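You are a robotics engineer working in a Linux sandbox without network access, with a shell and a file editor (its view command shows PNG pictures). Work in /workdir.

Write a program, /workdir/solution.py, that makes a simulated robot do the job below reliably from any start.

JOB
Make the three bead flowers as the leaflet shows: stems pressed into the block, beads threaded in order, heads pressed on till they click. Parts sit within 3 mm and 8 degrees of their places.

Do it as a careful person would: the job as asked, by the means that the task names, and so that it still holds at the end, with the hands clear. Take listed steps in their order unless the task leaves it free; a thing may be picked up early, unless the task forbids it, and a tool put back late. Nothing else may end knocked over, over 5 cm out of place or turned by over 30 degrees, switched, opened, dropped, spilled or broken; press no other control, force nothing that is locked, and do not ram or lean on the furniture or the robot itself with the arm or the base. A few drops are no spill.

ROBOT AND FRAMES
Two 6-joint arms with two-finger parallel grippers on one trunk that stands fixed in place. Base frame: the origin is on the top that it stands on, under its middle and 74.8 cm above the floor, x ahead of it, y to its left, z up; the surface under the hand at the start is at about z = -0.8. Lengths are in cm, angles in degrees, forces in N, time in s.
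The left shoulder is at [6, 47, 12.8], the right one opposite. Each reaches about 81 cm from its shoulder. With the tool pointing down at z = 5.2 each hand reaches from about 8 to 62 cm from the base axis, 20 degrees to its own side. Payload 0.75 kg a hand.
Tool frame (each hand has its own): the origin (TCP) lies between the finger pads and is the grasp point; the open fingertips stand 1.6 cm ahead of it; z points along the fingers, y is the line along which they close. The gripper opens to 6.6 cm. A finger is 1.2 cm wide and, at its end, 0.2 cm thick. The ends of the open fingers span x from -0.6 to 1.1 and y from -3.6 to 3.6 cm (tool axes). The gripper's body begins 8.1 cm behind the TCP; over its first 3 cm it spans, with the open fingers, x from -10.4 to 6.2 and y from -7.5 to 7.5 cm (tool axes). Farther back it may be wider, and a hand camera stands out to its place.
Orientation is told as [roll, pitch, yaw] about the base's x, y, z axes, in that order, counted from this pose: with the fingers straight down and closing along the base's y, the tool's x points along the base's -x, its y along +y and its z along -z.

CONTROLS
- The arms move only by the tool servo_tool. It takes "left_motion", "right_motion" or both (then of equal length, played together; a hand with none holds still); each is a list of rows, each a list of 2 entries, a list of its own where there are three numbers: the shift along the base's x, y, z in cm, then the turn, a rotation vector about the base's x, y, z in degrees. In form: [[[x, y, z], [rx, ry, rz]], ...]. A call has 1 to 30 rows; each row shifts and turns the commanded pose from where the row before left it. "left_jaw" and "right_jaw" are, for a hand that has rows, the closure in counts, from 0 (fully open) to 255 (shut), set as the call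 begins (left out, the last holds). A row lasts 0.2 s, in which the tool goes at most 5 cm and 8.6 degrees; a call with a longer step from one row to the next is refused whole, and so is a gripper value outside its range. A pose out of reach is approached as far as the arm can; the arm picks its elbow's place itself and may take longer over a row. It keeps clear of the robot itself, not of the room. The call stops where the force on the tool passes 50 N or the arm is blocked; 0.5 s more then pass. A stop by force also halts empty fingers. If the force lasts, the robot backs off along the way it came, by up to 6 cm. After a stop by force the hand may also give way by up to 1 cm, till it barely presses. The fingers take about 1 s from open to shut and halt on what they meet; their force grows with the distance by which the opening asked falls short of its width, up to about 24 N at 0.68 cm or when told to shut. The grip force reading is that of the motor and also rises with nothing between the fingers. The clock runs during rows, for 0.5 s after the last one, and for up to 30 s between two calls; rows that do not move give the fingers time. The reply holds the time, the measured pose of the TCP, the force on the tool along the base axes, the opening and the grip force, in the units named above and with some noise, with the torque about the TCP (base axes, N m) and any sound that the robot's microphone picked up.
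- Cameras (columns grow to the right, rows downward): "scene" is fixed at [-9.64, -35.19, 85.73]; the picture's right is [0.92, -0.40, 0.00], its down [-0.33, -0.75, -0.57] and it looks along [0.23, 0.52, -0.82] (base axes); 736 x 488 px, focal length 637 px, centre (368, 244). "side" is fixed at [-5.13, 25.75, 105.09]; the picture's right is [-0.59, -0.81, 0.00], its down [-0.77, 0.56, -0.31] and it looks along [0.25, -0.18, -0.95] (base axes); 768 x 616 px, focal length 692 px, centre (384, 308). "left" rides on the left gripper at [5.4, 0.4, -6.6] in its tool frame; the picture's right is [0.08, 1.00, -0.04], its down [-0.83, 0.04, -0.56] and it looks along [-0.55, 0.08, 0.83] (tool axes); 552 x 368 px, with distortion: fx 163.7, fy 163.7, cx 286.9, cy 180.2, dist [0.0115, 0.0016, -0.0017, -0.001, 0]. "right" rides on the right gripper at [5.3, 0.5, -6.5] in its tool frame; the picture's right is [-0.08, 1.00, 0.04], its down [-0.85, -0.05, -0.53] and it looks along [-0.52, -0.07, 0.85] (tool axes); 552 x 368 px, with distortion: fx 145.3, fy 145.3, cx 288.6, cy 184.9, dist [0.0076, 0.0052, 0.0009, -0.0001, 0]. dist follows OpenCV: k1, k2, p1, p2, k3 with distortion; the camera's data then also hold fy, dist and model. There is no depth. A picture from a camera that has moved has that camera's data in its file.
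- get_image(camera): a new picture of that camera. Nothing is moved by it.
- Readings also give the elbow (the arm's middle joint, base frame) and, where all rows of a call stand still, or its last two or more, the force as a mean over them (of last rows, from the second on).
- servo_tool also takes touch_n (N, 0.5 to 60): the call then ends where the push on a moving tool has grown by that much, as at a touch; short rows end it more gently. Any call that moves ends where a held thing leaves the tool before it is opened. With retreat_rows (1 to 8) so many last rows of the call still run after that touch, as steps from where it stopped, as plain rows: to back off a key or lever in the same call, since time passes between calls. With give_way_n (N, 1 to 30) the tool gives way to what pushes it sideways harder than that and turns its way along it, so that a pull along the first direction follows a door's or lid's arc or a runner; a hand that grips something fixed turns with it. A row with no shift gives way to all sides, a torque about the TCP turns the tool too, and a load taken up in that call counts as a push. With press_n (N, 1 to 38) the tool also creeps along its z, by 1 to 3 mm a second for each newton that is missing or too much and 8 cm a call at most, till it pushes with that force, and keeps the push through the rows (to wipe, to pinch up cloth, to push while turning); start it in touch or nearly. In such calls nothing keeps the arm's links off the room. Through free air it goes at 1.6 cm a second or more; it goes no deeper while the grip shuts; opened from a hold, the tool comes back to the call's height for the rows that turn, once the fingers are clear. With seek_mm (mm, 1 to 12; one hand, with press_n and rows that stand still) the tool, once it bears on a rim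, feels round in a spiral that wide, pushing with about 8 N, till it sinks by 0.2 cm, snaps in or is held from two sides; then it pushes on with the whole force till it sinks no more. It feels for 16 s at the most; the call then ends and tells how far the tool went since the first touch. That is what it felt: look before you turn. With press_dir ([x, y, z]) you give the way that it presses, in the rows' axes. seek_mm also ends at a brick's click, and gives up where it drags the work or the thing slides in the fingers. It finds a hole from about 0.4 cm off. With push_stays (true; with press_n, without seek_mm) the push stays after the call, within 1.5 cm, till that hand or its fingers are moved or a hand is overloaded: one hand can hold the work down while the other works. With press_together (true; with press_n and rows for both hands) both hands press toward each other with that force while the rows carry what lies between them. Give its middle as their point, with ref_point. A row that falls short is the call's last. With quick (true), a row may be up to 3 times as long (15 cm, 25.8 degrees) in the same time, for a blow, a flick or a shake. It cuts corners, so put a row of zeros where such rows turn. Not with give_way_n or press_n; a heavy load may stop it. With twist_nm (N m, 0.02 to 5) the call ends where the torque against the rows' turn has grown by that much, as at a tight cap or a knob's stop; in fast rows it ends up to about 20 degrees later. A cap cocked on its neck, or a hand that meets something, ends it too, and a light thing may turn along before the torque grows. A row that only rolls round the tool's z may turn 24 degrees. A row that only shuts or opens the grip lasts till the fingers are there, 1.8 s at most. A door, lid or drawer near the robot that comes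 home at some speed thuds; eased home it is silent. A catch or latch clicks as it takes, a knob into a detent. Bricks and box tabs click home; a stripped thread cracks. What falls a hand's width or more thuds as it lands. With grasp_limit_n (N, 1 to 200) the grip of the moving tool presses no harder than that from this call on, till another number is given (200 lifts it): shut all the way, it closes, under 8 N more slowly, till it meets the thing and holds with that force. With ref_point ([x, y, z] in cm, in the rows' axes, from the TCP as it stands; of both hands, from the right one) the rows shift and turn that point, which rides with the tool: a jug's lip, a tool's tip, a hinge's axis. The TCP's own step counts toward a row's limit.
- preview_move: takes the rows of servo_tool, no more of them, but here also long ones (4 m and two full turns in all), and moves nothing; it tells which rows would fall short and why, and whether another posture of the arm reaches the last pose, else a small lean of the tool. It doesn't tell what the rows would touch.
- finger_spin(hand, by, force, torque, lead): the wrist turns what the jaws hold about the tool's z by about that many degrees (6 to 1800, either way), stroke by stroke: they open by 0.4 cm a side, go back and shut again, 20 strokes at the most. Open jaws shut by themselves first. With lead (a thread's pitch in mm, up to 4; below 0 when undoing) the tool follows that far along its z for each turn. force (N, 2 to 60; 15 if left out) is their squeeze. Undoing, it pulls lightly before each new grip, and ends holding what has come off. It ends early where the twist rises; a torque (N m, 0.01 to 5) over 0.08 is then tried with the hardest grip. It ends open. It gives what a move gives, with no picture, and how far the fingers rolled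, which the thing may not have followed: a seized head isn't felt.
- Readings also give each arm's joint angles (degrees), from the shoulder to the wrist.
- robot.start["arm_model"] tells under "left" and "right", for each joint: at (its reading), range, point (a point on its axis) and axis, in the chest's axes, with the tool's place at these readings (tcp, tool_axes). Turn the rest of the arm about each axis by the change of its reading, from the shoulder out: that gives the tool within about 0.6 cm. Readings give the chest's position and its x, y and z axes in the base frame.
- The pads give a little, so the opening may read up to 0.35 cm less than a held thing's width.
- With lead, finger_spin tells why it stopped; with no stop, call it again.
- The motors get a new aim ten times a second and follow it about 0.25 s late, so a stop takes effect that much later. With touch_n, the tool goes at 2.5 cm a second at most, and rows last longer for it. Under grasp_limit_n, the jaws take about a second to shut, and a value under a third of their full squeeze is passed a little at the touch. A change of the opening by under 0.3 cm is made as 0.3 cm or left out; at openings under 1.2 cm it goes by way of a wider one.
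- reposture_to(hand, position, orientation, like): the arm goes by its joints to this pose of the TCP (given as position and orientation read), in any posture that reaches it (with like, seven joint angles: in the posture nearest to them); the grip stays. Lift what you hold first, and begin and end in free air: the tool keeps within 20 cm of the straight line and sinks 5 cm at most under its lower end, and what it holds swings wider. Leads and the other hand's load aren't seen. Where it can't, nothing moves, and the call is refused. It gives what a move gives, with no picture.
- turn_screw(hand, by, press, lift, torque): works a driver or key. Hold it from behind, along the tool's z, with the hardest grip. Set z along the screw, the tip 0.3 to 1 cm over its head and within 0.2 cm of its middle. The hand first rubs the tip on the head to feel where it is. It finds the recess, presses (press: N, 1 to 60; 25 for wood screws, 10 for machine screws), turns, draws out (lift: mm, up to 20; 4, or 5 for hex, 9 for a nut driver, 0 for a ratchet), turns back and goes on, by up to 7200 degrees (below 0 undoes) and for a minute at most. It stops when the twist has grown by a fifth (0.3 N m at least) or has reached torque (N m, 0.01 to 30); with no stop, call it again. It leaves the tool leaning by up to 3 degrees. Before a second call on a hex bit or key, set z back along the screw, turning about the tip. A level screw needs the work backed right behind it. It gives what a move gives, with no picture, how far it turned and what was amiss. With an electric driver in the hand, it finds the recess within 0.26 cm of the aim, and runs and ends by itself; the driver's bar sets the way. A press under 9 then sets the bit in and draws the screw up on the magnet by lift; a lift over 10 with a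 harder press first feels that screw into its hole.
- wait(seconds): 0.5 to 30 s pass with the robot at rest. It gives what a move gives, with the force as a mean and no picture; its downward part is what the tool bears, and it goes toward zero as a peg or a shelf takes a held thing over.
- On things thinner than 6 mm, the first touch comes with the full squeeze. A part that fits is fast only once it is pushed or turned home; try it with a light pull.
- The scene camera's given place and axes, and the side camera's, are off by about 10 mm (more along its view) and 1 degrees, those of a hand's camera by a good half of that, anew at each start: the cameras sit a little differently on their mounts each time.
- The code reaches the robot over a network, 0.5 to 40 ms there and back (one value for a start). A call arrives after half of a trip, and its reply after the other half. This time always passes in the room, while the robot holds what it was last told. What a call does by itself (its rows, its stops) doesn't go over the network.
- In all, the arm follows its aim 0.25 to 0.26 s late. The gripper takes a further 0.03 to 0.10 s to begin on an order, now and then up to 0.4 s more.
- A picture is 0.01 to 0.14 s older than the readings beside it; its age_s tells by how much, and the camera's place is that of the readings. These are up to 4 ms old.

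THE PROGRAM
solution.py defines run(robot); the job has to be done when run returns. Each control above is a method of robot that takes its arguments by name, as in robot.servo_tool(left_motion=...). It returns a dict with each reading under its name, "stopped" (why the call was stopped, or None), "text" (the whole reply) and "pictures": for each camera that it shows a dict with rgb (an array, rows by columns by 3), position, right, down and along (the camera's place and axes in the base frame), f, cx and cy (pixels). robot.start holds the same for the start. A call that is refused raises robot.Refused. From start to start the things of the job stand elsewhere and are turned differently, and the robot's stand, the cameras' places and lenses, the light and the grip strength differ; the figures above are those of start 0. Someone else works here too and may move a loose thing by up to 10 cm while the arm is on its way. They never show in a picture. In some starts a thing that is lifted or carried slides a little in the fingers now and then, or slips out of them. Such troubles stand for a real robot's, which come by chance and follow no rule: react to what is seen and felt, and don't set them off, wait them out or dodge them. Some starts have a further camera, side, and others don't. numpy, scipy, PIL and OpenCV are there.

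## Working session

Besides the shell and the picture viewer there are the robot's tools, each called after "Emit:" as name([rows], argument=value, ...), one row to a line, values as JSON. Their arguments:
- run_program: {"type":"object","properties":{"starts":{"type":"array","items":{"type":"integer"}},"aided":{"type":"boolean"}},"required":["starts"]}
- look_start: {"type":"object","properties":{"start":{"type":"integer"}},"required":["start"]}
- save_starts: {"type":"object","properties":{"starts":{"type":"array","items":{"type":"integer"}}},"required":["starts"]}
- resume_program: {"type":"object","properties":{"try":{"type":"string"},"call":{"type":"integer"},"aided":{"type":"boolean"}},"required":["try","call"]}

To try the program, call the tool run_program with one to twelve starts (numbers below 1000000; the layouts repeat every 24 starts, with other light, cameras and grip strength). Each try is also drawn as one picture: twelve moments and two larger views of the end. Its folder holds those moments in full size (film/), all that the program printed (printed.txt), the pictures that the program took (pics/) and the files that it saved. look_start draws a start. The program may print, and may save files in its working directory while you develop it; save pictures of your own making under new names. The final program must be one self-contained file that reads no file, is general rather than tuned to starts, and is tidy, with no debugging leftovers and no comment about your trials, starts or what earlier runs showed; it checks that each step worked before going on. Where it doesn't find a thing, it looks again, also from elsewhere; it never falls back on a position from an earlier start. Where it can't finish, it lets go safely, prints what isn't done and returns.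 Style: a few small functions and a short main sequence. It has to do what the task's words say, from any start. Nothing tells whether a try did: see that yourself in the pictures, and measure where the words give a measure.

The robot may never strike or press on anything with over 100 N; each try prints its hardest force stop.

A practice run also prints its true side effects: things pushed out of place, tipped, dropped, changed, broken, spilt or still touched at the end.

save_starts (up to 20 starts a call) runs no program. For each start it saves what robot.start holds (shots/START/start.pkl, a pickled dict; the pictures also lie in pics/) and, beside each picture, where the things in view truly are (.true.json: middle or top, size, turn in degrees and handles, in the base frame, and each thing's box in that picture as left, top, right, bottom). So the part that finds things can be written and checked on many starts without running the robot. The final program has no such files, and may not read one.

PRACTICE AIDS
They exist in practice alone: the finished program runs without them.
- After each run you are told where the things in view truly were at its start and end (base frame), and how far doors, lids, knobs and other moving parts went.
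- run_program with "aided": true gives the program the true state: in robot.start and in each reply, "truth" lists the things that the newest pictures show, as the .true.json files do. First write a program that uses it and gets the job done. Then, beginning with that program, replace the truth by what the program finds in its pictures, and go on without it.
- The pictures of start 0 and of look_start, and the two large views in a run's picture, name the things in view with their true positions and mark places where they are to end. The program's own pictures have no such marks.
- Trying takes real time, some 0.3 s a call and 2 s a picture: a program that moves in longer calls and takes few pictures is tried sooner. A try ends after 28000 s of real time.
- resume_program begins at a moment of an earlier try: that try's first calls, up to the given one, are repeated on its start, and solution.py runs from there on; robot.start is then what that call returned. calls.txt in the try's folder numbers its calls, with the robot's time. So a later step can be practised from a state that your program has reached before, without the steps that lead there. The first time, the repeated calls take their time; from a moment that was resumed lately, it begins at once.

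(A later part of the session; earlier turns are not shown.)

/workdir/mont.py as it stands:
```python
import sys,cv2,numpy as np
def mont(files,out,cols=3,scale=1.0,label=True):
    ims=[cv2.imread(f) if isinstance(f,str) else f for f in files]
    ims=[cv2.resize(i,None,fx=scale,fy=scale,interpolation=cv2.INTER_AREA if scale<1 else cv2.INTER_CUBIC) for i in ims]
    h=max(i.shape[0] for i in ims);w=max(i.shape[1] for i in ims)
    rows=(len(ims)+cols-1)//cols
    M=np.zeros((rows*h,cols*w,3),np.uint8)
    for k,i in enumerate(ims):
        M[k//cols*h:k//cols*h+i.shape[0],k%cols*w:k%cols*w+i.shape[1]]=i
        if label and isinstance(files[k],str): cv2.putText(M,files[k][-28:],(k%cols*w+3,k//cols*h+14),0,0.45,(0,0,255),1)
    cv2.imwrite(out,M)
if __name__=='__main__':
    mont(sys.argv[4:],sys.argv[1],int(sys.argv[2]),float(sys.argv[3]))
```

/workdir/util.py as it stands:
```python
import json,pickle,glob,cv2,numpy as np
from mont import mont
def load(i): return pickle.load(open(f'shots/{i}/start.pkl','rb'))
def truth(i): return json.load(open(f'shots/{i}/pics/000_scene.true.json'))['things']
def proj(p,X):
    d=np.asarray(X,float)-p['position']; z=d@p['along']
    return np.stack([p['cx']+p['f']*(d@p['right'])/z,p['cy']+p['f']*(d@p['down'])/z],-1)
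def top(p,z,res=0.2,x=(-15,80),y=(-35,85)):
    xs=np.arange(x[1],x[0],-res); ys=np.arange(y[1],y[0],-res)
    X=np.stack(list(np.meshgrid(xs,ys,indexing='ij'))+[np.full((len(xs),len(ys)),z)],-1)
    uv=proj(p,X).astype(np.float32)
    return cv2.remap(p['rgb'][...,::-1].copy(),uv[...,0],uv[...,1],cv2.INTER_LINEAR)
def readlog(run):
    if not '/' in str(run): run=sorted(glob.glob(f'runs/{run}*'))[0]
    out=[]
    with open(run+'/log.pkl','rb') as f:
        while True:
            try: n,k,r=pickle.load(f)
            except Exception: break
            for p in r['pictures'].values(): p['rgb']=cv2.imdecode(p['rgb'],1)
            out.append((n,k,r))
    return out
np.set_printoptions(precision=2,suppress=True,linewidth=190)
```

```bash
cd /workdir && cat src/g_plan.py
```

```text
# ---------------------------------------------------------------- free space

# Balls (x, y, z, radius) that cover the links, the hand and one finger.
UPPER_ARM_BALLS = np.array([[0, 0, 18, 3], [0, 0, 24, 3], [0, 0, 30, 4.5], [6, -2.5, 30, 3.5], [6, 2.5, 30, 3.5]])
FOREARM_BALLS = lattice([0], [0], np.arange(4, 30, 3.6), [3.5])
HAND_BALLS = np.r_[lattice([-1.9, 0.8], np.linspace(-5.7, 5.7, 5), [-8.6], [2.4]), lattice([0], [0], [-13, -16.5, -20], [4]),
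                   [[6, 0.4, -7.4, 1.7], [4.5, 0, -10.5, 1.8], [-8.7, 0, -11.5, 3.7], [-5, 0, -14, 2.8]]]
FINGER_BALLS = np.array([[0.3 + side * spread, y, z, radius] for side in (-1, 1) for spread, y, z, radius in
                         [(0.3, 0.1, 1.3, 0.3), (0.4, 0.3, 0.3, 0.45), (0.6, 0.6, -1.2, 0.75),
                          (1.1, 1.2, -3.2, 1.5), (1.4, 1.3, -5.5, 1.7)]])
LEAST_ROOM = -0.4   # the balls are that much larger than what they cover


def post(place, radius, half_height, lean=0.0):
    return Solid(Pose(place, turn(Y * lean)), np.array([radius, radius, half_height]), radius)


def robot_solids(arms):
    """The trunk and the arms' bases."""
    solids = [post(0 * Z, 5.5, 4), post(0 * Z, 4.2, 10), post(8 * Z, 3, 60, -19)]
    for foot in (flat(arm.shoulder) for arm in arms):
        solids += [Solid(Pose(foot - 6 * X), np.array([16.5, 10.5, 1])), post(foot, 8.5, 8.5), post(foot, 6.7, 19)]
    return solids


def balls(arm, q, gap, load=None):
    """Middles and radii of balls that cover an arm and the part that it holds."""
    upper, fore, _, tool = arm.links(q)
    finger = FINGER_BALLS + [0, gap / 2, 0, 0]
    groups = [(upper, UPPER_ARM_BALLS), (fore, FOREARM_BALLS), (tool, np.r_[HAND_BALLS, finger, finger * [1, -1, 1, 1]])]
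    if load:
        heights = np.arange(min(load.radius, load.height / 2), load.height, 1.5)
        groups.append((tool * load.pose, lattice([0], [0], heights, [load.radius])))
    return np.concatenate([frame(group[:, :3]) for frame, group in groups]), np.concatenate([g[:, 3] for _, g in groups])


def stacked(solids):
    """Many solids as one, whose distance has a row for each."""
    p, rotations, half, rounding = map(np.array, zip(*[(s.pose.p, s.pose.R, s.half, s.rounding) for s in solids]))
    return Solid(Pose(p[:, None], rotations), half[:, None], rounding[:, None])


class Room:
    """The free space round all things but one part."""

    def __init__(self, scene, arms, part=None, extra=()):
        fixed = robot_solids(arms) + scene.stands + scene.leaflet.sheets + scene.walls
        self.solids = stacked([*fixed, *scene.solids(but=part), *extra])
        self.clutter, self.table = stacked(scene.clutter + scene.walls), scene.table

    def clearance(self, arm, q, gap, load=None, height=-2):
        """How far an arm stays from all things, and from a height over the table."""
        middles, radii = balls(arm, q, gap, load)
        return min(np.min(self.solids.distance(middles) - radii), np.min(middles[:, 2] - radii) - self.table - height)

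    def crowds(self, arm, pose):
        return self.clearance(arm, arm.joints_for(pose), FULL_GAP, arm.load) < 2

    def allows(self, arm, poses):
        """Whether the tool can go straight through some poses with room to spare."""
        least = min(self.clearance(arm, arm.goal, arm.gap, arm.load) - 0.3, 1)
        path = [q for a, b in zip(poses, poses[1:]) for q in arm.postures(a, b, 2)][:-1]
        return all(q is not None and self.clearance(arm, q, arm.gap, arm.load) > least for q in path)

    def cost(self, arm, pose, rise, gap):
        """How awkward it is to come straight down onto a pose; infinite if it can't be done."""
        postures = []
        for height in np.linspace(0, rise, 3):
            postures.append(arm.joints_for(pose + height * Z, 6))
            if postures[-1] is None:
                return np.inf
        middles, radii = balls(arm, postures[0], gap)
        lows = middles[:, 2] - radii - self.table
        room = min(lows[radii > 1].min() + 0.3, *(self.clearance(arm, q, gap) for q in postures))
        if room < LEAST_ROOM:
            return np.inf
        clutter = np.min(self.clutter.distance(middles[lows < 3]) - radii[lows < 3], initial=0.5)
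        _, _, elbow, roll, _, spin = postures[-1]
        strain = (max(65 - elbow, 0) / 20) ** 2 + (max(elbow - 150, 0) / 15) ** 2 + (roll / 45) ** 2 + (spin / 150) ** 2
        own_base = np.min((norm(flat(middles - arm.shoulder)) - radii)[lows < 15], initial=12.5)
        return strain + 1.5 / np.clip(room, 0.05, 2) + 60 * max(-room, 0) + 3 * (0.5 - clutter) + 12.5 - own_base

    def route(self, arm, goal, gap):
        """Postures by which an arm gets to a goal: the shortest way that leaves room."""
        def room(a, b):
            count = int(np.sum(abs(a - b) * [1, 1, 0.8, 0.3, 0.5, 0.2]) / 2) + 2
            return min(self.clearance(arm, q, gap, arm.load, 2) for q in np.linspace(a, b, count))

        def ways_out(q):
            lifts = [arm.joints_for(arm.tool(q) + height * Z) for height in (4, 8, 13, 18)]
            ways = [[q]] + [[q, lift] for lift in lifts if lift is not None]
            ways += [way + [np.array([q[0], 2, 78, 0, 100, q[5]])] for way in ways]
            return [(min(map(room, way, way[1:] or way)), way) for way in ways]

        starts, ends = ways_out(arm.goal), ways_out(goal)
        wanted = min(2, starts[0][0] - 0.1, ends[0][0] - 0.1)
        routes = [(min(a, b), out[-1], back[-1], out + back[::-1]) for a, out in starts for b, back in ends]
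        best = (-np.inf, None)
        for most, a, b, route in sorted(routes, key=lambda item: np.sum(5 + norm(np.diff(item[3], axis=0)[:, :3]))):
            if best[0] < min(most, wanted):
                best = max(best, (min(most, room(a, b)), route[1:]), key=lambda item: item[0])
        if best[0] < min(wanted, 0):
            raise Failed(f"no free way for the {arm.side} arm")
        return best[1]


# ---------------------------------------------------------------- planning grasps

PAD = np.array([0.3, 0, FINGERTIP])   # the middle between the fingers' ends
HOVER = 6.0                           # height from which a part is approached
EASY, HARD = 6.0, 25.0                # costs above which one detour, and a second one, are considered
# Tilts at which the hand can see and push. The red head's cup hides its socket unless the hand leans.
MOUNT_TILTS = {"stem": (-25, 35), "bead": (-56, 56), "head": (-35, 35), "red head": (15, 35)}


@dataclass
class Move:
    """An arm carries a part from the tool pose grasp to the tool pose target; held is its pose in the tool's frame."""
    cost: float = np.inf
    arm: Arm = None
    held: Pose = None
    grasp: Pose = None
    target: Pose = None
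    mounts: bool = False


def cheapest(moves):
    return min(moves, key=lambda move: move.cost, default=Move())


def opening(part, held):
    return min(2 * abs(held(part.points)[:, 1]).max() + 1.7, FULL_GAP)


def grasp_pose(part, yaw, tilt):
    """The fingers reach a little beyond the part's middle. They touch the ground only for a lying stem."""
    tool = tool_pose(part.middle, yaw, tilt)
    spare = (part.middle - part.base)[2] - (-0.25 if part.sort == "stem" else 0.35) - 0.5 * abs(tool.R[2, 0])
    return tool * Pose(Z * min(0.45 if part.sort == "bead" else 0.75, spare / -tool.axis[2]) - PAD)


def grasps(part):
    """Lists of tool poses that hold a part alike."""
    tilts = range(-30, 41, 10) if part.upright else [-45, *range(-40, 41, 10), 45, 50]
    if abs(part.pose.axis[2]) > 0.9:
        yaws = heading(part.pose.R[:, 0]) + (45 + 90 * np.arange(4) if part.sides == 4 else
                                             90 + np.arange(0, 360, 180 / (part.sides or 12)))
        return [[grasp_pose(part, yaw, tilt) for yaw in yaws] for tilt in tilts]
    yaws = heading(part.pose.axis) + np.arange(0, 360, 180 if part.sort != "bead" else 90 if part.sides else 45)
    return [[grasp_pose(part, yaw, tilt)] for yaw in yaws for tilt in tilts]


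def aligned(tool, held, goal):
    """The tool pose, turned as little as can be, that puts a held part's foot and axis onto those of a goal."""
    rotation = swing((tool * held).axis, goal.axis) @ tool.R
    return Pose(goal.p - rotation @ held.p, rotation)


class Planner:
    """Finds the next move for one part. It shuns the tool poses of moves that failed."""

    def __init__(self, scene, arms, part, failed=(), extra=()):
        self.scene, self.arms, self.part, self.flower = scene, arms, part, scene.flower_of(part)
        self.room, self.due = Room(scene, arms, part, extra), part is scene.to_do[0]
        self.shunned = [pose for move in failed for pose in (move.grasp, move.target) if pose]
        self.held = [Move(0, arm, arm.load.pose, arm.pose) for arm in arms if arm.load]

    def cost(self, arm, pose, rise, gap, usual_tilt):
        repeats = sum(norm(pose.p - other.p) < 3 and norm(turn_between(pose.R, other.R)) < 35 for other in self.shunned)
        return self.room.cost(arm, pose, rise, gap) + (angle(pose.axis, -Z) / usual_tilt) ** 2 + 5 * repeats**2

    def holds(self, part):
        """Each arm's cheapest grasp for each way to hold a part. A bead may go either way up."""
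        ends = [part, part.flipped] if part.sort == "bead" and not part.upright else [part]
        moves = []
        for end in ends:
            for arm, poses in itertools.product(self.arms, grasps(end)):
                gap = opening(end, poses[0].inv * end.pose)
                moves.append(cheapest(Move(self.cost(arm, pose, HOVER, gap, 18), arm, pose.inv * end.pose, pose) for pose in poses))
        return sorted(moves, key=lambda move: move.cost)

    def first_holds(self):
        """The holds of the part where it is. In a tight corner it may be taken askew, so that the fingers turn it."""
        part, holds = self.part, self.holds(self.part)
        for yaw in (20, -20, 35, -35) if holds[0].cost > HARD else ():
            turned = part.at(nudged(part.pose, np.r_[0, 0, 0, Z * yaw], Z * part.waist))
            holds += [replace(hold, cost=hold.cost + abs(yaw) / 2) for hold in self.holds(turned)]
        return holds

    def carry(self, holds, goals, rise=HOVER):
        """The cheapest way to bring the part to one of some poses."""
        best = Move()
        for hold in holds:
            gap = opening(self.part, hold.held)
            for target in (goal * hold.held.inv for goal in goals if hold.cost < best.cost):
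                cost = hold.cost + self.cost(hold.arm, target, rise, gap, 25)
                best = cheapest([best, replace(hold, cost=cost, target=target)])
        return best

    def stand(self, holds, place, rise=HOVER):
        return self.carry(holds, [Pose(place, turn(Z * yaw)) for yaw in np.arange(0.0, 360, 20)], rise)

    def mount(self, holds):
        flower, (least, most) = self.flower, MOUNT_TILTS.get(str(self.part), MOUNT_TILTS[self.part.sort])
        holds = [hold for hold in holds if least < heading(-hold.held.axis[[2, 0]]) < most]
        return replace(self.stand(holds, flower.foot(Z * (flower.mouth - flower.depth)), flower.depth + 4), mounts=True)

    def press(self):
        """The cheapest way to set shut fingertips on top of the flower."""
        top = max((part.pose(Z * part.height) for part in self.flower.parts[:self.flower.done]), key=Z.dot) + 0.4 * Z
        tools = [tool_pose(top, yaw, tilt) * Pose(-PAD) for yaw, tilt in lattice(range(0, 360, 20), [-15, 0, 10, 20])]
        return cheapest(Move(self.cost(arm, tool, 4, 0, 10), arm, target=tool) for arm in self.arms for tool in tools)

    def spots(self, start):
        """Free places on the table that the arms nearest to a start and to the flower reach well."""
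        places = lattice(np.arange(8, 50, 1.5), np.arange(-18, 50, 1.5), [self.scene.table + 1])
        free = np.minimum(self.room.solids.distance(places).min(0), self.room.clutter.distance(places).min(0) + 1)
        score = np.minimum(free, 7) - 0.02 * norm(places - start) - 100 * (free < self.part.radius + 1.5)
        for end in (start, self.flower.foot.p):
            arm = min(self.arms, key=lambda arm: norm(arm.shoulder - end))
            score -= 0.6 * np.maximum(abs(norm(flat(places - arm.shoulder)) - 39) - 11, 0)
        for _ in range(4):
            place = places[np.argmax(score)]
            if score.max() > -50:
                yield place - Z
            score[norm(places - place) < 7] = -100

    def with_outlook(self, move, part, best):
        """The better of the best move so far and one that leaves the part lying so, with the cost of going on from there."""
        if move.cost >= best.cost:
            return best
        holds = self.holds(part)
        if not self.due:
            then = holds[0]
        elif part.upright:
            then = self.mount(holds)
        else:
            then = self.stand(holds, self.scene.ground(part.middle))
        return cheapest([best, replace(move, cost=move.cost + then.cost)])

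    def fetch(self):
        """Mounts the part if that is due and easy; else stands it on a better spot, or first lays it another way round."""
        holds = self.held or self.first_holds()
        part, stem = self.part.at(self.part.pose or holds[0].grasp * holds[0].held), self.part.sort == "stem"
        best = self.mount(holds) if stem or (self.due and part.upright and not self.held) else Move()
        spots = list(self.spots(part.middle)) if best.cost >= (np.inf if stem else EASY) else []
        moves = [self.stand(holds, spot) for spot in spots]
        direct = cheapest([best, *moves]).cost
        detour = self.turn_over(part, holds, spots) if direct > HARD and not part.upright else Move()
        for move, spot in zip(moves, spots):
            best = self.with_outlook(move, part.at(Pose(spot)), best)
        return detour if detour.cost < direct else best

    def turn_over(self, part, holds, spots):
        """Lays a part down another way round. A stem is laid flat; a head that lies on its face is set on its edge."""
        best, ways = Move(), [(holds, part.pose.R)]
        if part.sort == "stem":
            ways = [(holds, swing(part.pose.axis, flat(part.pose.axis)) @ part.pose.R)]
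        elif part.pose.axis[2] < -0.7:
            ways = [([hold], turn(tip * hold.grasp.R[:, 1]) @ part.pose.R) for hold in holds for tip in (90, -90)]
        for (some, rotation), spot, yaw in itertools.product(ways, spots, np.arange(0.0, 360, 45)):
            laid = part.laid(spot, turn(Z * yaw) @ rotation)
            best = self.with_outlook(self.carry(some, [laid.pose]), laid, best)
        return best

    def lay_aside(self):
        move = cheapest(self.stand(self.held, spot) for spot in self.spots(self.flower.foot.p))
        if move.cost == np.inf:
            raise Failed(f"no room for the {self.part}")
        return move

    def next_move(self):
        return self.press() if self.due and not self.flower.firm else self.fetch()


def hemmed_in(scene, arms, part):
    """Whether the flowers, once they stand, will be much in the way to a loose part."""
    flowers = [post(flower.foot.p, 2, flower.parts[0].height) for flower in scene.flowers]
    now, later = (Planner(scene, arms, part, extra=extra).holds(part)[0].cost for extra in ([], flowers))
    return later > now + EASY
```

```bash
cd /workdir && cat src/h_act.py src/i_main.py; cat tmp/end.py; cat tmp/tr.sh
```

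```text
# ---------------------------------------------------------------- handling one part

# Offsets (ahead, sideways) at which a part is offered when it meets a rim.
PECKS = [(0, 0), (-0.1, 0), (-0.03, 0), (-0.06, 0.1), (-0.06, -0.1), (0.12, 0), (-0.18, 0), (0.08, 0.13), (0.08, -0.13),
         (0.26, 0), (-0.28, 0)]
FREE_WAY = {"stem": 1.55, "bead": 0.7, "head": 0.65}    # a part that gets this far is not on a rim
PROBE_WAY = {"stem": 1.95, "bead": 1.95, "head": 1.05}
GRIPPED_PUSH, MOST_PUSH = 13, 40   # the hardest push on a part in the fingers, and with shut fingertips
HEAD_YIELD = 0.45                  # a hand that gets farther than that has slid on the head or tipped it


def travel(arm, room, pose, gap):
    """Brings the hand to a pose by a free way; empty fingers take the given opening."""
    goal, arm.lead = arm.reachable([arm.joints_for(pose)])[0], np.zeros(6)
    for via in room.route(arm, goal, gap):
        arm.play([via], None if arm.load else gap)


def glance(arm, room, pose, point, all_round=False):
    """Views of a point from two free places beside a pose of the tool or from all round, and then from that pose."""
    way, side, views = flat(point - pose(arm.mount.p)), 3 * pose.R[:, 1], []
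    ahead, far = unit(way) * np.clip(norm(way), 4, 6), way + 9 * circle(5 * all_round)
    for shift in (*far, ahead + side, 0.4 * ahead - side, ahead - side, side, -side, ahead + 4 * Z, -0.6 * ahead, 4 * Z):
        if len(views) < 2 + 3 * all_round and room.allows(arm, [arm.tool(arm.goal), pose + shift, pose]):
            arm.line(pose + shift)
            views.append(look(arm))
    arm.line(pose)
    return views + [look(arm)]


def leans_back(pose):
    """Whether the fingers stand between the camera and what is below them."""
    return angle(pose.R[:, 0], Z) < 65


def examine(arm, room, part, move):
    """Looks closely at a part and mends its pose. Gives the precise grasp, or None if a new plan is needed."""
    travel(arm, room, move.grasp + HOVER * Z, opening(part, move.held))
    middle = move.grasp(move.held(Z * part.waist))
    views = glance(arm, room, move.grasp + (HOVER - 1) * Z, middle, part.sort != "head" and not part.upright)
    way = part.pose.axis if part.sort == "stem" else Z
    found = [locate(views, part.at(part.pose + shift * way), 1.4, 0.8) for shift in (0, 0.9, -0.9)]
    pose, shown = max(found, key=lambda item: item[1] - 0.02 * norm(item[0].p - part.pose.p))
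    note("see", part, views, pose, shown)  #DEV
    if part.sort != "stem":
        other, better = surest(locate(views, guess, 1.2, 0.6) for guess in part.resting(part.base, part.leans))
        if better > shown: say("   other", angle(other.axis, Z), heading(other.axis), better)  #DEV
        if better > max(shown + 0.04, SURE) and (shown < FAINT or angle(other.axis, pose.axis) > 15):
            part.pose = other
            return None
    if shown < FAINT:
        raise Failed(f"the {part} is no longer where it was")
    grasp, part.pose = pose * part.pose.inv * move.grasp, pose
    return grasp if room.cost(arm, grasp, HOVER, opening(part, move.held)) < move.cost + HARD else None


def take(arm, part, move, grasp):
    """Grips a part and lifts it."""
    arm.sink(grasp, PAD)
    arm.grip(0)
    held = arm.pose.inv * grasp * move.held
    note("grip", part, arm, grasp, held, move)  #DEV
    width = 2 * part.radius if part.sort == "stem" else np.ptp(move.held(part.points)[:, 1])
    if not 0.87 * width - 0.13 < arm.gap < 1.2 * width:
        raise Failed(f"the fingers have no good hold of the {part}")
    arm.load, part.pose = part.at(held + Y * (move.held.p - held.p)), None
    arm.line(grasp + HOVER * Z, 1.2)


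def let_go(arm):
    """Opens the fingers and tells where the part was."""
    pose, gap, arm.load = arm.pose * arm.load.pose, opening(arm.load, arm.load.pose), None
    arm.grip(gap)
    return pose


def back_off(arm):
    """Lifts the hand clear after trouble. It keeps a part that it still holds."""
    if arm.gap < EMPTY_GAP:
        arm.load = None
    if not arm.load:
        arm.grip(min(arm.gap + 1, FULL_GAP))
    arm.play([q for q in arm.postures(arm.pose, arm.pose + HOVER * Z, 1.5) if q is not None])
    arm.sync()


def check_hold(arm, views):
    """Measures how the part sits in the fingers, in which it may have slid or tipped, and masks it in the views."""
    part, riding = arm.load.at(arm.pose * arm.load.pose), [view.in_hand() for view in views]
    across = arm.pose.R[:, 1]
    tip, lean = {"stem": (4 * across, 2), "bead": (7 * np.cross(across, Z), 2), "head": (0 * Z, 8)}[part.sort]
    slips = [(np.zeros(6), 0)] + [(np.r_[-way * Z, 0, 0, 0], 0.15) for way in (0.5, 1)]
    slips += [(np.r_[0, 0, 0, count * tip], 0.05) for count in (1, -1, 2, -2) if tip.any()]
    found = [(part.pose, FAINT)]
    for slip, doubt in slips:
        guess = part.at(nudged(part.pose, slip, part.waist * Z))
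        pose, counts = measure(riding, guess, 0.7 + 0.05 * part.height, [0.2, 0.2, 0.2, lean, lean])
        found.append((pose, certainty(part, counts) - doubt))
    note("hold", arm, views, *surest(found), [c for _, c in found[1:]])  #DEV
    arm.load.pose = arm.pose.inv * surest(found)[0]
    for view in views:
        view.hide_load()


def put_down(arm, room, part, move):
    """Sets the held part down on the table."""
    travel(arm, room, move.target + HOVER * Z, arm.gap)
    check_hold(arm, [look(arm)])
    target = aligned(move.target, arm.load.pose, move.target * move.held)
    arm.sink(target + -0.2 * Z, PAD)
    note("put", part, arm, target)  #DEV
    pose = let_go(arm)
    part.pose = pose + Z * (move.target(move.held.p) - pose.p)
    arm.line(target + HOVER * Z, 2)


def straighten(arm, room, move):
    """Presses a stem's foot on the table and rights the hand about the grip, so that the stem pivots in the fingers."""
    travel(arm, room, move.target + HOVER * Z, arm.gap)
    arm.sink(move.target, PAD)
    pivot = Pose(arm.load.middle)
    leaning = move.target * pivot
    upright = Pose(leaning.p, swing(leaning.axis, -Z) @ leaning.R)
    for done in np.linspace(0, 1, 15):
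        arm.press(leaning.towards(upright, done) * pivot.inv, 5)
        say("      right", done, arm.push, (arm.pose * pivot).p - leaning.p, arm.gap)  #DEV
    sunk = (upright + Z * (arm.pose(pivot.p) - upright.p)) * pivot.inv
    arm.load.pose = sunk.inv * move.target * move.held
    note("righted", arm, [look(arm)])  #DEV
    arm.line(sunk + HOVER * Z, 2)
    check_hold(arm, [look(arm)])


def find_flower(views, flower):
    """Measures where a flower stands."""
    foot, counts = measure(views, flower.column(), 1.2, [1, 1, 0.3, 1, 1])
    note("column", flower, flower.column(), views, foot, counts)  #DEV
    if np.sort(counts[0] / (counts[1] + 8))[-2:].mean() < SURE:
        raise Failed("the block is no longer where it was")
    flower.stand(foot)


def engage(arm, room, flower, hover):
    """Offers the held part till stem and hole find each other; gives the tool pose at which to let go."""
    for ahead, sideways in PECKS:
        views = glance(arm, room, hover, flower.foot.p, leans_back(hover))
        check_hold(arm, views)
        find_flower(views, flower)
        entry = aligned(hover, arm.load.pose, Pose(flower.foot(Z * flower.mouth)))
        entry += ahead * np.cross(entry.R[:, 1], Z) + sideways * entry.R[:, 1]
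        arm.sink(entry + 0.3 * Z, arm.load.pose.p)
        note("over", flower, arm, entry, (ahead, sideways), [look(arm)])  #DEV
        way = arm.probe(entry, PROBE_WAY[arm.load.sort])
        if way > FREE_WAY[arm.load.sort]:
            return entry + -Z * (min(way, flower.depth) if arm.load.sort == "bead" else flower.depth)
        note("blocked", flower, arm, entry, [look(arm)])  #DEV
        arm.line(entry + 4 * Z, 1.5)
    raise Failed(f"the {arm.load} does not go on")


def push(arm, pose, most, way):
    """Pushes down harder and harder, till the thing below clicks or has yielded that way."""
    for force in np.arange(6, 1.3 * most, 4):
        if "snap" not in Arm.heard and arm.push < most and arm.pose.p[2] > pose.p[2] - way:
            arm.press(pose, force)
            say("      press", force, arm.push, arm.pose.p - pose.p)  #DEV
    arm.press(pose, 0)


def find_mounted(views, part):
    """The pose of a part on its flower, or None if it does not show there."""
    pose, shown = locate(views, replace(part, pieces=[piece for piece in part.pieces if piece.colour]), 0.6, 0.4)
    note("sits", part, views, pose, shown)  #DEV
    return pose if shown > SURE and norm(pose.p - part.pose.p) < 1 else None


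def mount(arm, room, flower, move):
    """Puts the held part on its flower."""
    sort, hover, Arm.heard = arm.load.sort, move.target + (flower.depth + 4) * Z, ""
    travel(arm, room, hover, arm.gap)
    end = engage(arm, room, flower, hover)
    if sort == "head":
        push(arm, end, GRIPPED_PUSH, HEAD_YIELD)
        if "snap" not in Arm.heard and arm.pose.p[2] < end.p[2] - HEAD_YIELD:
            if not find_mounted([look(arm)], arm.load.at(end * arm.load.pose)):
                raise Failed(f"the {arm.load} missed the stem")
    else:
        arm.line(end, 0.7)
    note("in", flower, arm, end)  #DEV
    flower.add(let_go(arm), firm="snap" in Arm.heard)
    arm.line(hover, 2)
    if sort == "bead":
        flower.firm = bool(find_mounted(glance(arm, room, hover, flower.foot.p, leans_back(hover)), flower.last))


def make_sure(arm, room, flower, move):
    """Looks for the part that was put on last. Shut fingertips press a stem or a head till it clicks."""
    part, hover = flower.last, move.target + 4 * Z
    travel(arm, room, hover, FULL_GAP)
    views = glance(arm, room, hover, flower.foot.p)
    pose = part.sort == "head" and find_mounted(views, part)
    if not pose:
        find_flower(views, flower)
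        pose = find_mounted(views, part)
    if not pose:
        flower.undo()
        raise Failed(f"the {part} is not on its flower")
    if part.sort != "bead":
        touch = move.target + (pose(Z * part.height) - move.target(PAD))
        arm.grip(0)
        arm.sink(touch + 0.2 * Z, PAD)
        arm.line(touch + -0.2 * Z)
        push(arm, touch, MOST_PUSH, 1.6)
        arm.line(hover)
        if "snap" not in Arm.heard:
            raise Failed(f"the {part} did not click")
    flower.firm = True


# ---------------------------------------------------------------- the job

# Viewpoints (x, y, z, yaw, tilt) from which the hand cameras see the whole table.
TOURS = {"left": [(39, 40, 24, 20, -15), (40, 40, 26, 30, 15), (37, 40, 25, 67, 8), (30, 39, 24, 113, -4),
                  (34, 34, 25, 100, -15), (31, 22, 24, 62, -8), (26, 12, 25, 0, 25), (14, 14, 24, 10, 0),
                  (36, 7, 24, -22, 6), (22, 4, 24, -70, 15), (16, 16, 24, -108, -13), (30, 20, 24, -140, -15),
                  (34, 20, 24, -76, -15), (35, 38, 24, -120, -3), (39, 44, 24, -140, -15), (31, 37, 25, -30, 0)],
         "right": [(29, -23, 24, 99, 6), (39, -13, 24, 41, 20), (26, -2, 24, 79, -2), (16, -6, 24, 18, -8),
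                   (35, -5, 24, -56, -12), (23, -12, 24, -95, -2), (36, -16, 24, -44, -9), (29, -37, 25, 20, 0)]}
RESTS = {"left": (30, 45, 25, 0, 0), "right": (30, -45, 25, 0, 0)}
MOST_MOVES, MOST_TRIES = 12, 5   # moves for one part, and tries for one move


def viewpoint(arm, x, y, z, yaw, tilt):
    """A pose high over the table, and higher by what hangs from the hand."""
    return tool_pose([x, y, z + (arm.load.waist if arm.load else 0)], yaw, tilt)


class Builder:
    """Works with one arm at a time while the other one rests."""

    def __init__(self, robot):
        self.troubles, self.scene, self.part = (Failed, robot.Refused), None, None
        self.arms = [Arm(robot, side) for side in TOURS]
        self.busy = self.arms[-1]

    def go(self, pose):
        if self.scene:
            travel(self.busy, Room(self.scene, self.arms), pose, FULL_GAP)
        else:
            self.busy.play([self.busy.joints_for(pose)], FULL_GAP)

    def use(self, arm):
        """Sends the arm that worked last to its resting place unless it goes on."""
        if self.busy is not arm:
            self.go(viewpoint(self.busy, *RESTS[self.busy.side]))
        self.busy = arm or self.busy

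    def tour(self, scatter):
        """Pictures of the whole table, from viewpoints that are scattered round the usual ones."""
        views = []
        for arm in self.arms:
            self.use(arm)
            for place in TOURS[arm.side]:
                pose = viewpoint(arm, *(place + scatter * RANDOM.uniform(-1, 1, 5) * [1, 1, 0.3, 5, 2]))
                if arm.joints_for(pose) is not None and not (self.scene and Room(self.scene, self.arms).crowds(arm, pose)):
                    self.go(pose)
                    views.append(look(arm))
        return views

    def get_bearings(self):
        """Calibrates the arms, reads the leaflet and finds the kit."""
        for arm in self.arms:
            arm.sync()
        for scatter in (0, 1, 1.5):
            try:
                matches = Matches(self.tour(scatter))
                calibrate(self.arms, matches)
                self.scene = Scene(matches.views, matches.points())
                note("scene", self)  #DEV
                return
            except Failed as trouble:
                print(f"Looking again: {trouble}")
        raise Failed("the kit was not found")

    def plan(self, part, tried):
        """The next move for a part or, where the fingers can't get at it, for a neighbour that is in their way."""
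        holding = any(arm.load for arm in self.arms)
        if not holding and part.pose is None:
            raise Failed(f"the {part} is not in sight")
        for candidate in [self.part] if holding else [part, *self.scene.neighbours(part)]:
            move = Planner(self.scene, self.arms, candidate, tried).next_move()
            if move.cost < np.inf:
                return candidate, move
        raise Failed(f"no way to get at the {part}")

    def advance(self, part, tried):
        """Plans a move that is unlike those that were tried, and makes it."""
        self.part, move = self.plan(part, tried)
        room, flower = Room(self.scene, self.arms, self.part), self.scene.flower_of(self.part)
        note("move", self, self.part, move)  #DEV
        tried.append(move)
        self.use(move.arm)
        if self.part not in self.scene.loose:
            return make_sure(move.arm, room, flower, move)
        if not move.arm.load:
            grasp = examine(move.arm, room, self.part, move)
            if not grasp:
                return None
            take(move.arm, self.part, move, grasp)
        if move.mounts:
            return mount(move.arm, room, flower, move)
        if self.part.sort == "stem" and self.part.at(move.target * move.held).upright:
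            return straighten(move.arm, room, move)
        return put_down(move.arm, room, self.part, move)

    def recover(self):
        """A part that slipped right over its flower may be on it. After other trouble, all is looked at anew."""
        arm, part, flower = self.busy, self.part, self.scene.flower_of(self.part)
        held, was = arm.load, arm.pose * arm.load.pose if arm.load else part.pose or flower.foot
        back_off(arm)
        if held and not arm.load and norm(flat(was.p - flower.foot.p)) < 1 and part is self.scene.to_do[0]:
            flower.add(was, firm=False)
            return
        if part in self.scene.loose:
            part.pose = None
        self.scene.survey(self.tour(3), held=arm.load and part)
        if part.sort == "stem" and part.pose and not part.upright:   # its ends look alike, but it topples over its foot
            part.pose = min(part.pose, part.flipped.pose, key=lambda pose: norm(flat(pose.p - was.p)))
        note("scene", self)  #DEV

    def handle(self, part):
        """Makes one move with a part. After trouble it looks again and tries another way."""
        self.part, tried = part, []
        for failures in range(MOST_TRIES):
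            try:
                if failures:
                    self.recover()
                if part in self.scene.to_do:
                    self.advance(part, tried)
                return
            except self.troubles as trouble:
                print(f"Trouble with the {part}: {trouble}")
        raise Failed(f"the {part} could not be handled")

    def add(self, part):
        """Mounts a part."""
        for _ in range(MOST_MOVES):
            self.handle(part)
            if part not in self.scene.to_do:
                return
        raise Failed(f"the {part} could not be mounted")

    def make_room(self):
        """Moves the beads and heads that the flowers would hem in to free spots."""
        for part in self.scene.loose:
            if part.sort != "stem" and part.pose and hemmed_in(self.scene, self.arms, part):
                self.handle(part)

    def withdraw(self):
        """Sets down what a hand still holds and takes the hands clear."""
        for arm in self.arms:
            try:
                if arm.load and arm.gap > EMPTY_GAP:
                    planner = Planner(self.scene, self.arms, self.part)
                    self.use(arm)
                    put_down(arm, planner.room, self.part, planner.lay_aside())
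                self.use(None)
            except self.troubles as trouble:
                print(f"The {self.busy.side} hand is not clear: {trouble}")


def run(robot):
    builder = Builder(robot)
    try:
        builder.get_bearings()
        builder.make_room()
        for part in builder.scene.to_do:
            builder.add(part)
        print("The three flowers are made.")
    except builder.troubles as trouble:
        left = ", ".join(map(str, builder.scene.to_do)) if builder.scene else "all parts"
        print(f"Stopped: {trouble}. Not mounted: {left}.")
    builder.withdraw()
"""end.py RUN: the block in the last film frame of each try"""
import sys;sys.path.insert(0,'.')
from util import *
ims=[]
for d in sorted(glob.glob(f'runs/{sys.argv[1]}_*')):
    n=int(d.split('start')[1]);im=cv2.imread(sorted(glob.glob(d+'/film/*'))[-1]);c=load(n%24)['pictures']['scene'];b=np.array(truth(n%24)[0]['centre'])+[0,0,7]-c['position']
    k=640/c['rgb'].shape[1];u,v=np.array([b@c['right'],b@c['down']])/(b@c['along'])*c['f']*400/c['rgb'].shape[0]+[320,200]
    im=cv2.resize(cv2.getRectSubPix(im,(150,150),(u,v)),(330,330),interpolation=cv2.INTER_CUBIC);cv2.putText(im,str(n),(2,16),0,.6,(0,0,255),2);ims.append(im)
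mont(ims,'tmp/a.png',4)
#!/bin/bash
# tr.sh RUN : troubles of each try
for f in runs/$1_*/out.txt; do echo -n "$(echo $f | sed 's/.*start//; s/\/.*//') "; grep -c "are made" $f | tr '\n' ' '; grep "TROUBLE\|CRASH" $f | grep -v "are made" | sed 's/TROUBLE //; s/Trouble with //' | cut -c1-120 | head -6; echo; done | grep .
```

```bash
cd /workdir && export OMP_NUM_THREADS=1 && python tmp/end.py 041 && sh tmp/tr.sh 041; cat exp/dev.py; cat exp/notes.py
```

```text
168 1 [318 330s] the pink bead: the fingers have no good hold of the pink bead
169 1 
170 1 
171 1 [280 296s] the orange bead: the robot is in its own way
[344 375s] the orange bead: the robot is in its own way
172 1 
173 1 
174 1 [609 635s] the purple bead: the block is no longer where it was
175 1 [350 374s] the pink bead: the fingers have no good hold of the pink bead
176 1 
177 1 [316 326s] the pink bead: the fingers have no good hold of the pink bead
178 1 [648 631s] the yellow bead: the fingers have no good hold of the yellow bead
179 1 [535 524s] the purple bead: the fingers have no good hold of the purple bead


# ---- development logging
import pickle as _pk, time as _tm, traceback as _tb
np.set_printoptions(precision=2,suppress=True,linewidth=190)
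_OUT=open('out.txt','w'); LOG=[]; DEV={'n':0,'t':0,'truth':None}
def say(*a): print('[%d %.0fs]'%(DEV['n'],DEV['t']),*[('%.2f'%x if isinstance(x,float) else x) for x in a],file=_OUT,flush=True)
_print=print
def print(*a,**k): _print(*a,**k) if k else say('TROUBLE',*a)
class Logged:
    def __init__(s,robot):
        s._r=robot; s.start=robot.start; s.Refused=robot.Refused; s._f=open('log.pkl','wb'); s._keep('start',{},robot.start)
    def _keep(s,name,k,r):
        r=dict(r); r['pictures']={c:dict(p,rgb=cv2.imencode('.png',p['rgb'])[1]) for c,p in r['pictures'].items()}
        _pk.dump((name,k,r),s._f); s._f.flush(); DEV['t']=r.get('time',DEV['t']); DEV['truth']=r.get('truth',DEV['truth']); DEV['last']=r
    def __getattr__(s,name):
        def call(**k):
            r=getattr(s._r,name)(**k); DEV['n']+=1; s._keep(name,k,r)
            odd={a:b for a,b in r.items() if b and not a.startswith(('left_','right_','chest','left joints','right joints')) and a not in('text','time','pictures','truth','taken')}
            odd=[f'{a}: {b}' for a,b in odd.items() if a!='stops so far']+[l for l in r.get('text','').split('\n') if l and ':' not in l and l!='taken']
            if odd: say('   !!',odd)
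            return r
        return call
_run=run
def run(robot):
    t=_tm.time()
    try: _run(Logged(robot))
    except Exception as e: say("CRASH",_tb.format_exc()[-500:] if not isinstance(e,Failed) else e)
    finally: say('real time',_tm.time()-t,'cpu',_tm.process_time())


# ---- development notes
_NAMES=[None,'green bead','orange bead','pink bead','purple bead','green bead','yellow bead','orange bead','white bead','teal bead','pink bead','purple bead','green bead','yellow stem','blue head','green stem']
_KIND={'green bead':'round','pink bead':'round','white bead':'round','orange bead':'disc','purple bead':'cube','yellow bead':'barrel','teal bead':'barrel','yellow stem':'short','green stem':'long','orange stem':'medium|mid','blue head':'forget','white head':'daisy','red head':'tulip'}
def _true(part,p):
    import re
    T=[t for t in DEV['truth'] or [] if re.search(_KIND[str(part)],t['name']) and norm(np.array(t['centre'])-p)<2.5]
    return min(T,key=lambda t:norm(np.array(t['centre'])-p),default=None)
def _err(part,pose):
    c=pose(Z*part.height/2);t=_true(part,c)
    return (c-t['centre'],t['tilt']) if t else (np.full(3,np.nan),None)
_N=open('notes.pkl','wb')
def _plain(o):
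    if isinstance(o,View): return ('View',o.n)
    if isinstance(o,Arm): return ('Arm',_plain({k:v for k,v in vars(o).items() if k!='robot'}))
    if isinstance(o,(Pose,Solid,Piece,Part,Flower,Scene,Leaflet,Move)): return (type(o).__name__,_plain(vars(o)))
    if isinstance(o,Builder): return ('Builder',_plain(dict(arms=o.arms,scene=o.scene,busy=o.busy and o.busy.side)))
    if isinstance(o,dict): return {k:_plain(v) for k,v in o.items() if k not in('image','page','first_views')}
    if isinstance(o,list): return [_plain(v) for v in o]
    return o
def _back(o):
    if isinstance(o,tuple) and len(o)==2 and isinstance(o[1],dict):
        x=object.__new__(globals()[o[0]]);vars(x).update(_back(o[1]));return x
    if isinstance(o,dict): return {k:_back(v) for k,v in o.items()}
    if isinstance(o,list): return [_back(v) for v in o]
    return o
_look=look
def look(arm):
    v=_look(arm);v.n=DEV['n'];return v
def note(what,*a):
    import zlib
    _pk.dump((DEV['n'],what,zlib.compress(_pk.dumps(_plain(list(a))))),_N);_N.flush()
    tl=lambda g:round(np.degrees(np.arcsin(-g.R[2,0])))
    if what=='scene':
        S=a[0].scene;say('SCENE scale',round(S.scale,3),'table',S.table,'missing',[str(p) for p in S.parts if p.pose is None],'lying',[str(p) for p in S.parts if p.pose is not None and not p.upright],[f.done for f in S.flowers])
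    if what=='move':
        _,p,m=a;say('MOVE',p,m.arm.side,'mount' if m.mounts else 'shift',m.cost,*((m.grasp.p,tl(m.grasp)) if m.grasp else ['PRESS']),'->',m.target.p,tl(m.target))
    if what in('see','sits'):
        p,V,pose,c=a;say('  ',what,len(V),'moved',pose(Z*p.waist)-p.middle,'lean',angle(pose.axis,Z),'cert',float(c),'err',*_err(p,pose))
    if what=='grip':
        p,arm,g,held,m=a;say('   grip miss',held(Z*p.waist)-m.held(Z*p.waist),'gap',arm.gap,np.ptp(m.held(p.points)[:,1]),'push',arm.push,'err',*_err(p,arm.pose*held))
    if what=='hold':
        arm,V,pose,c,al=a;p=arm.load;pose=arm.pose.inv*pose;say('   hold',len(V),'mid',pose(Z*p.waist)-p.middle,'turn',turn_between(p.pose.R,pose.R).round(1),'cert',float(c),'err',*_err(p,arm.pose*pose),*(['ALT',np.array(al)] if np.argmax(al) else []))
    if what=='column':
        f,p,V,pose,c=a;s=f.parts[0];say('  ',what,pose(Z*p.waist)-p.middle,'lean',turn_between(p.pose.R,pose.R)[:2].round(1),'share',share(c),(c[0]/(c[1]+1)).round(1),'err',*(_err(s,pose*Pose(Z*f.seat(0))) if f.done else ()))
    if what=='over':
        f,arm,e,off,V=a;p=arm.load;t=_true(p,(arm.pose*p.pose)(Z*p.height/2));s=f.parts[0];ts=f.done and _true(s,s.pose(Z*s.height/2))
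        F=np.array([np.cross(e.R[:,1],Z),e.R[:,1],Z])
        V[0].hide(V[0].tool(p.pose(p.points)));c=f.column().at(f.foot);ft,_=measure(V,c,.4,[.3,.3,.001,.01,.01])
        say('   OVER',off,'col',(F@(ft.p-f.foot.p))[:2],'miss',F@(arm.pose(p.pose.p)-e(p.pose.p)),'true',F@(np.array(t['centre'])-ts['centre']-Z*(p.height+s.height)/2) if t and ts else None)
    if what in('in','put'):
        f,arm,e=a;p=arm.load;say('  ',what,arm.pose(p.pose.p)-e(p.pose.p),'push',arm.push,'gap',arm.gap,'err',*_err(p,arm.pose*p.pose),*[(t['centre'],t['yaw'],t['tilt']) for t in DEV['truth'] or [] if 'block' in t['name']])
```

View /workdir/tmp/a.png

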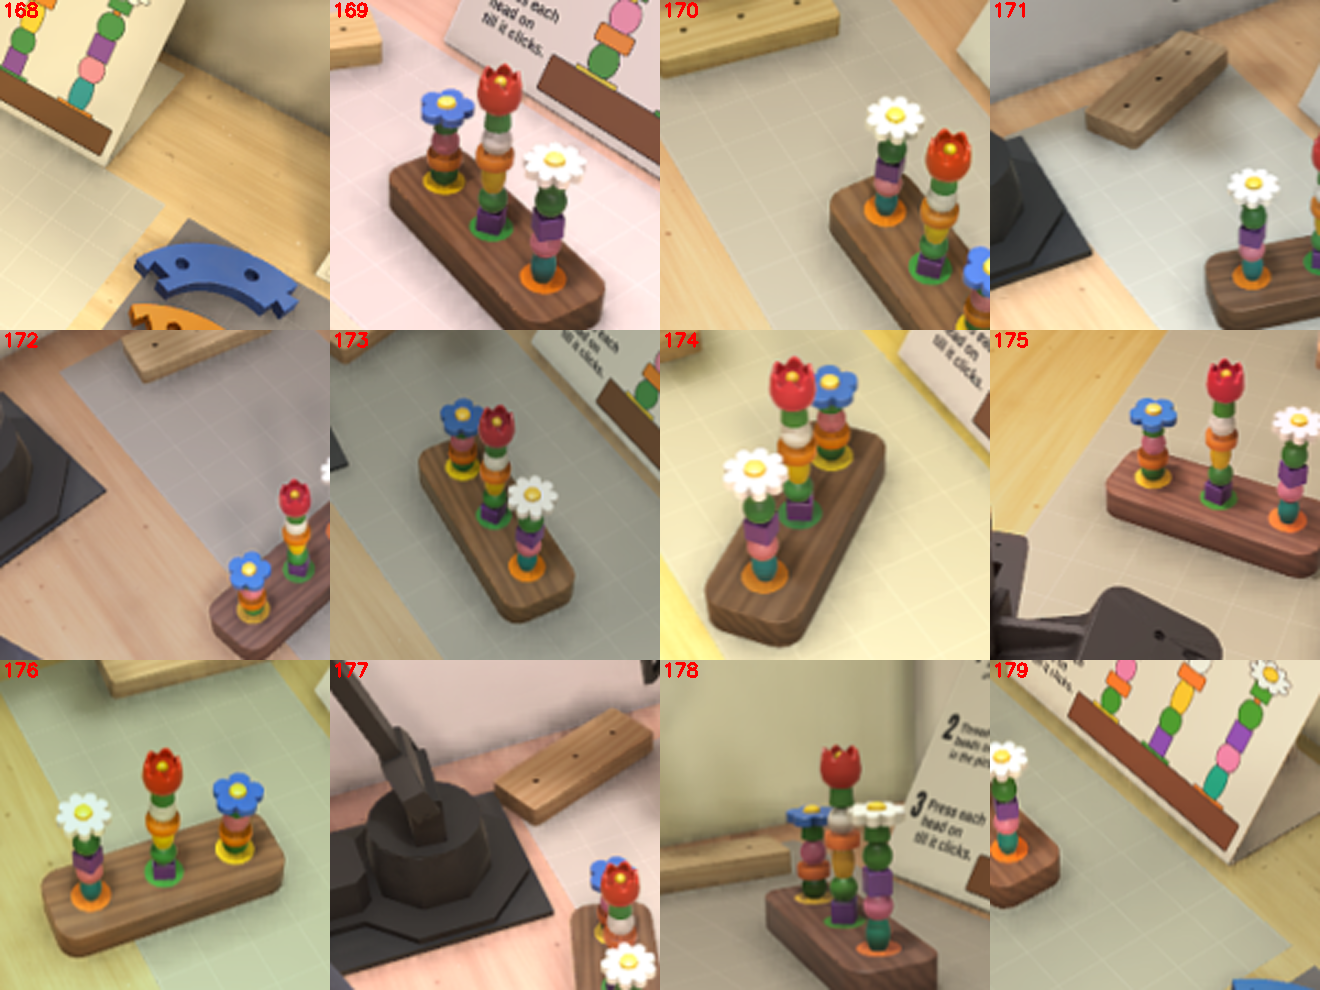

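```bash
cd /workdir && export OMP_NUM_THREADS=1 && ls runs/041_start168 runs/041_start168/film runs/041_start168/pics | head -40; cat > tmp/end.py <<'EOF'
"""end.py RUN: the flowers in the last film frame of each try (crop round the tulip's red, else the whole frame)"""
import sys;sys.path.insert(0,'.')
from util import *
import json
ims=[]
for d in sorted(glob.glob(f'runs/{sys.argv[1]}_*')):
    n=int(d.split('start')[1]);F=sorted(glob.glob(d+'/film/*'));im=cv2.imread(F[-1]);first=cv2.imread(F[0])
    red=lambda i:np.clip(np.log(i[...,2]+8.)-np.log(np.maximum(i[...,1],i[...,0])+8.)-.8,0,1)
    r=cv2.GaussianBlur(np.clip(red(im)-cv2.dilate(red(first),np.ones((3,3))),0,1),(0,0),4);v,u=np.unravel_index(r.argmax(),r.shape)
    im=cv2.resize(cv2.getRectSubPix(im,(150,150),(float(u),float(v+35))),(330,330),interpolation=cv2.INTER_CUBIC);cv2.putText(im,str(n),(2,16),0,.6,(0,0,255),2);ims.append(im)
mont(ims,'tmp/a.png',4)
EOF
python tmp/end.py 041
```

```text
runs/041_start168:
calls.txt
film
film.png
log.pkl
notes.pkl
out.txt
pics
printed.txt
solution.py

runs/041_start168/film:
00_0s.png
01_38s.png
02_103s.png
03_143s.png
04_202s.png
05_277s.png
06_344s.png
07_472s.png
08_650s.png
09_800s.png
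10_934s.png
11_1072s.png

runs/041_start168/pics:
000_left.json
000_left.png
000_right.json
000_right.png
000_scene.json
000_scene.png
000_side.json
000_side.png
006_left.json
006_left.png
008_left.json
008_left.png
010_left.json
010_left.png
```

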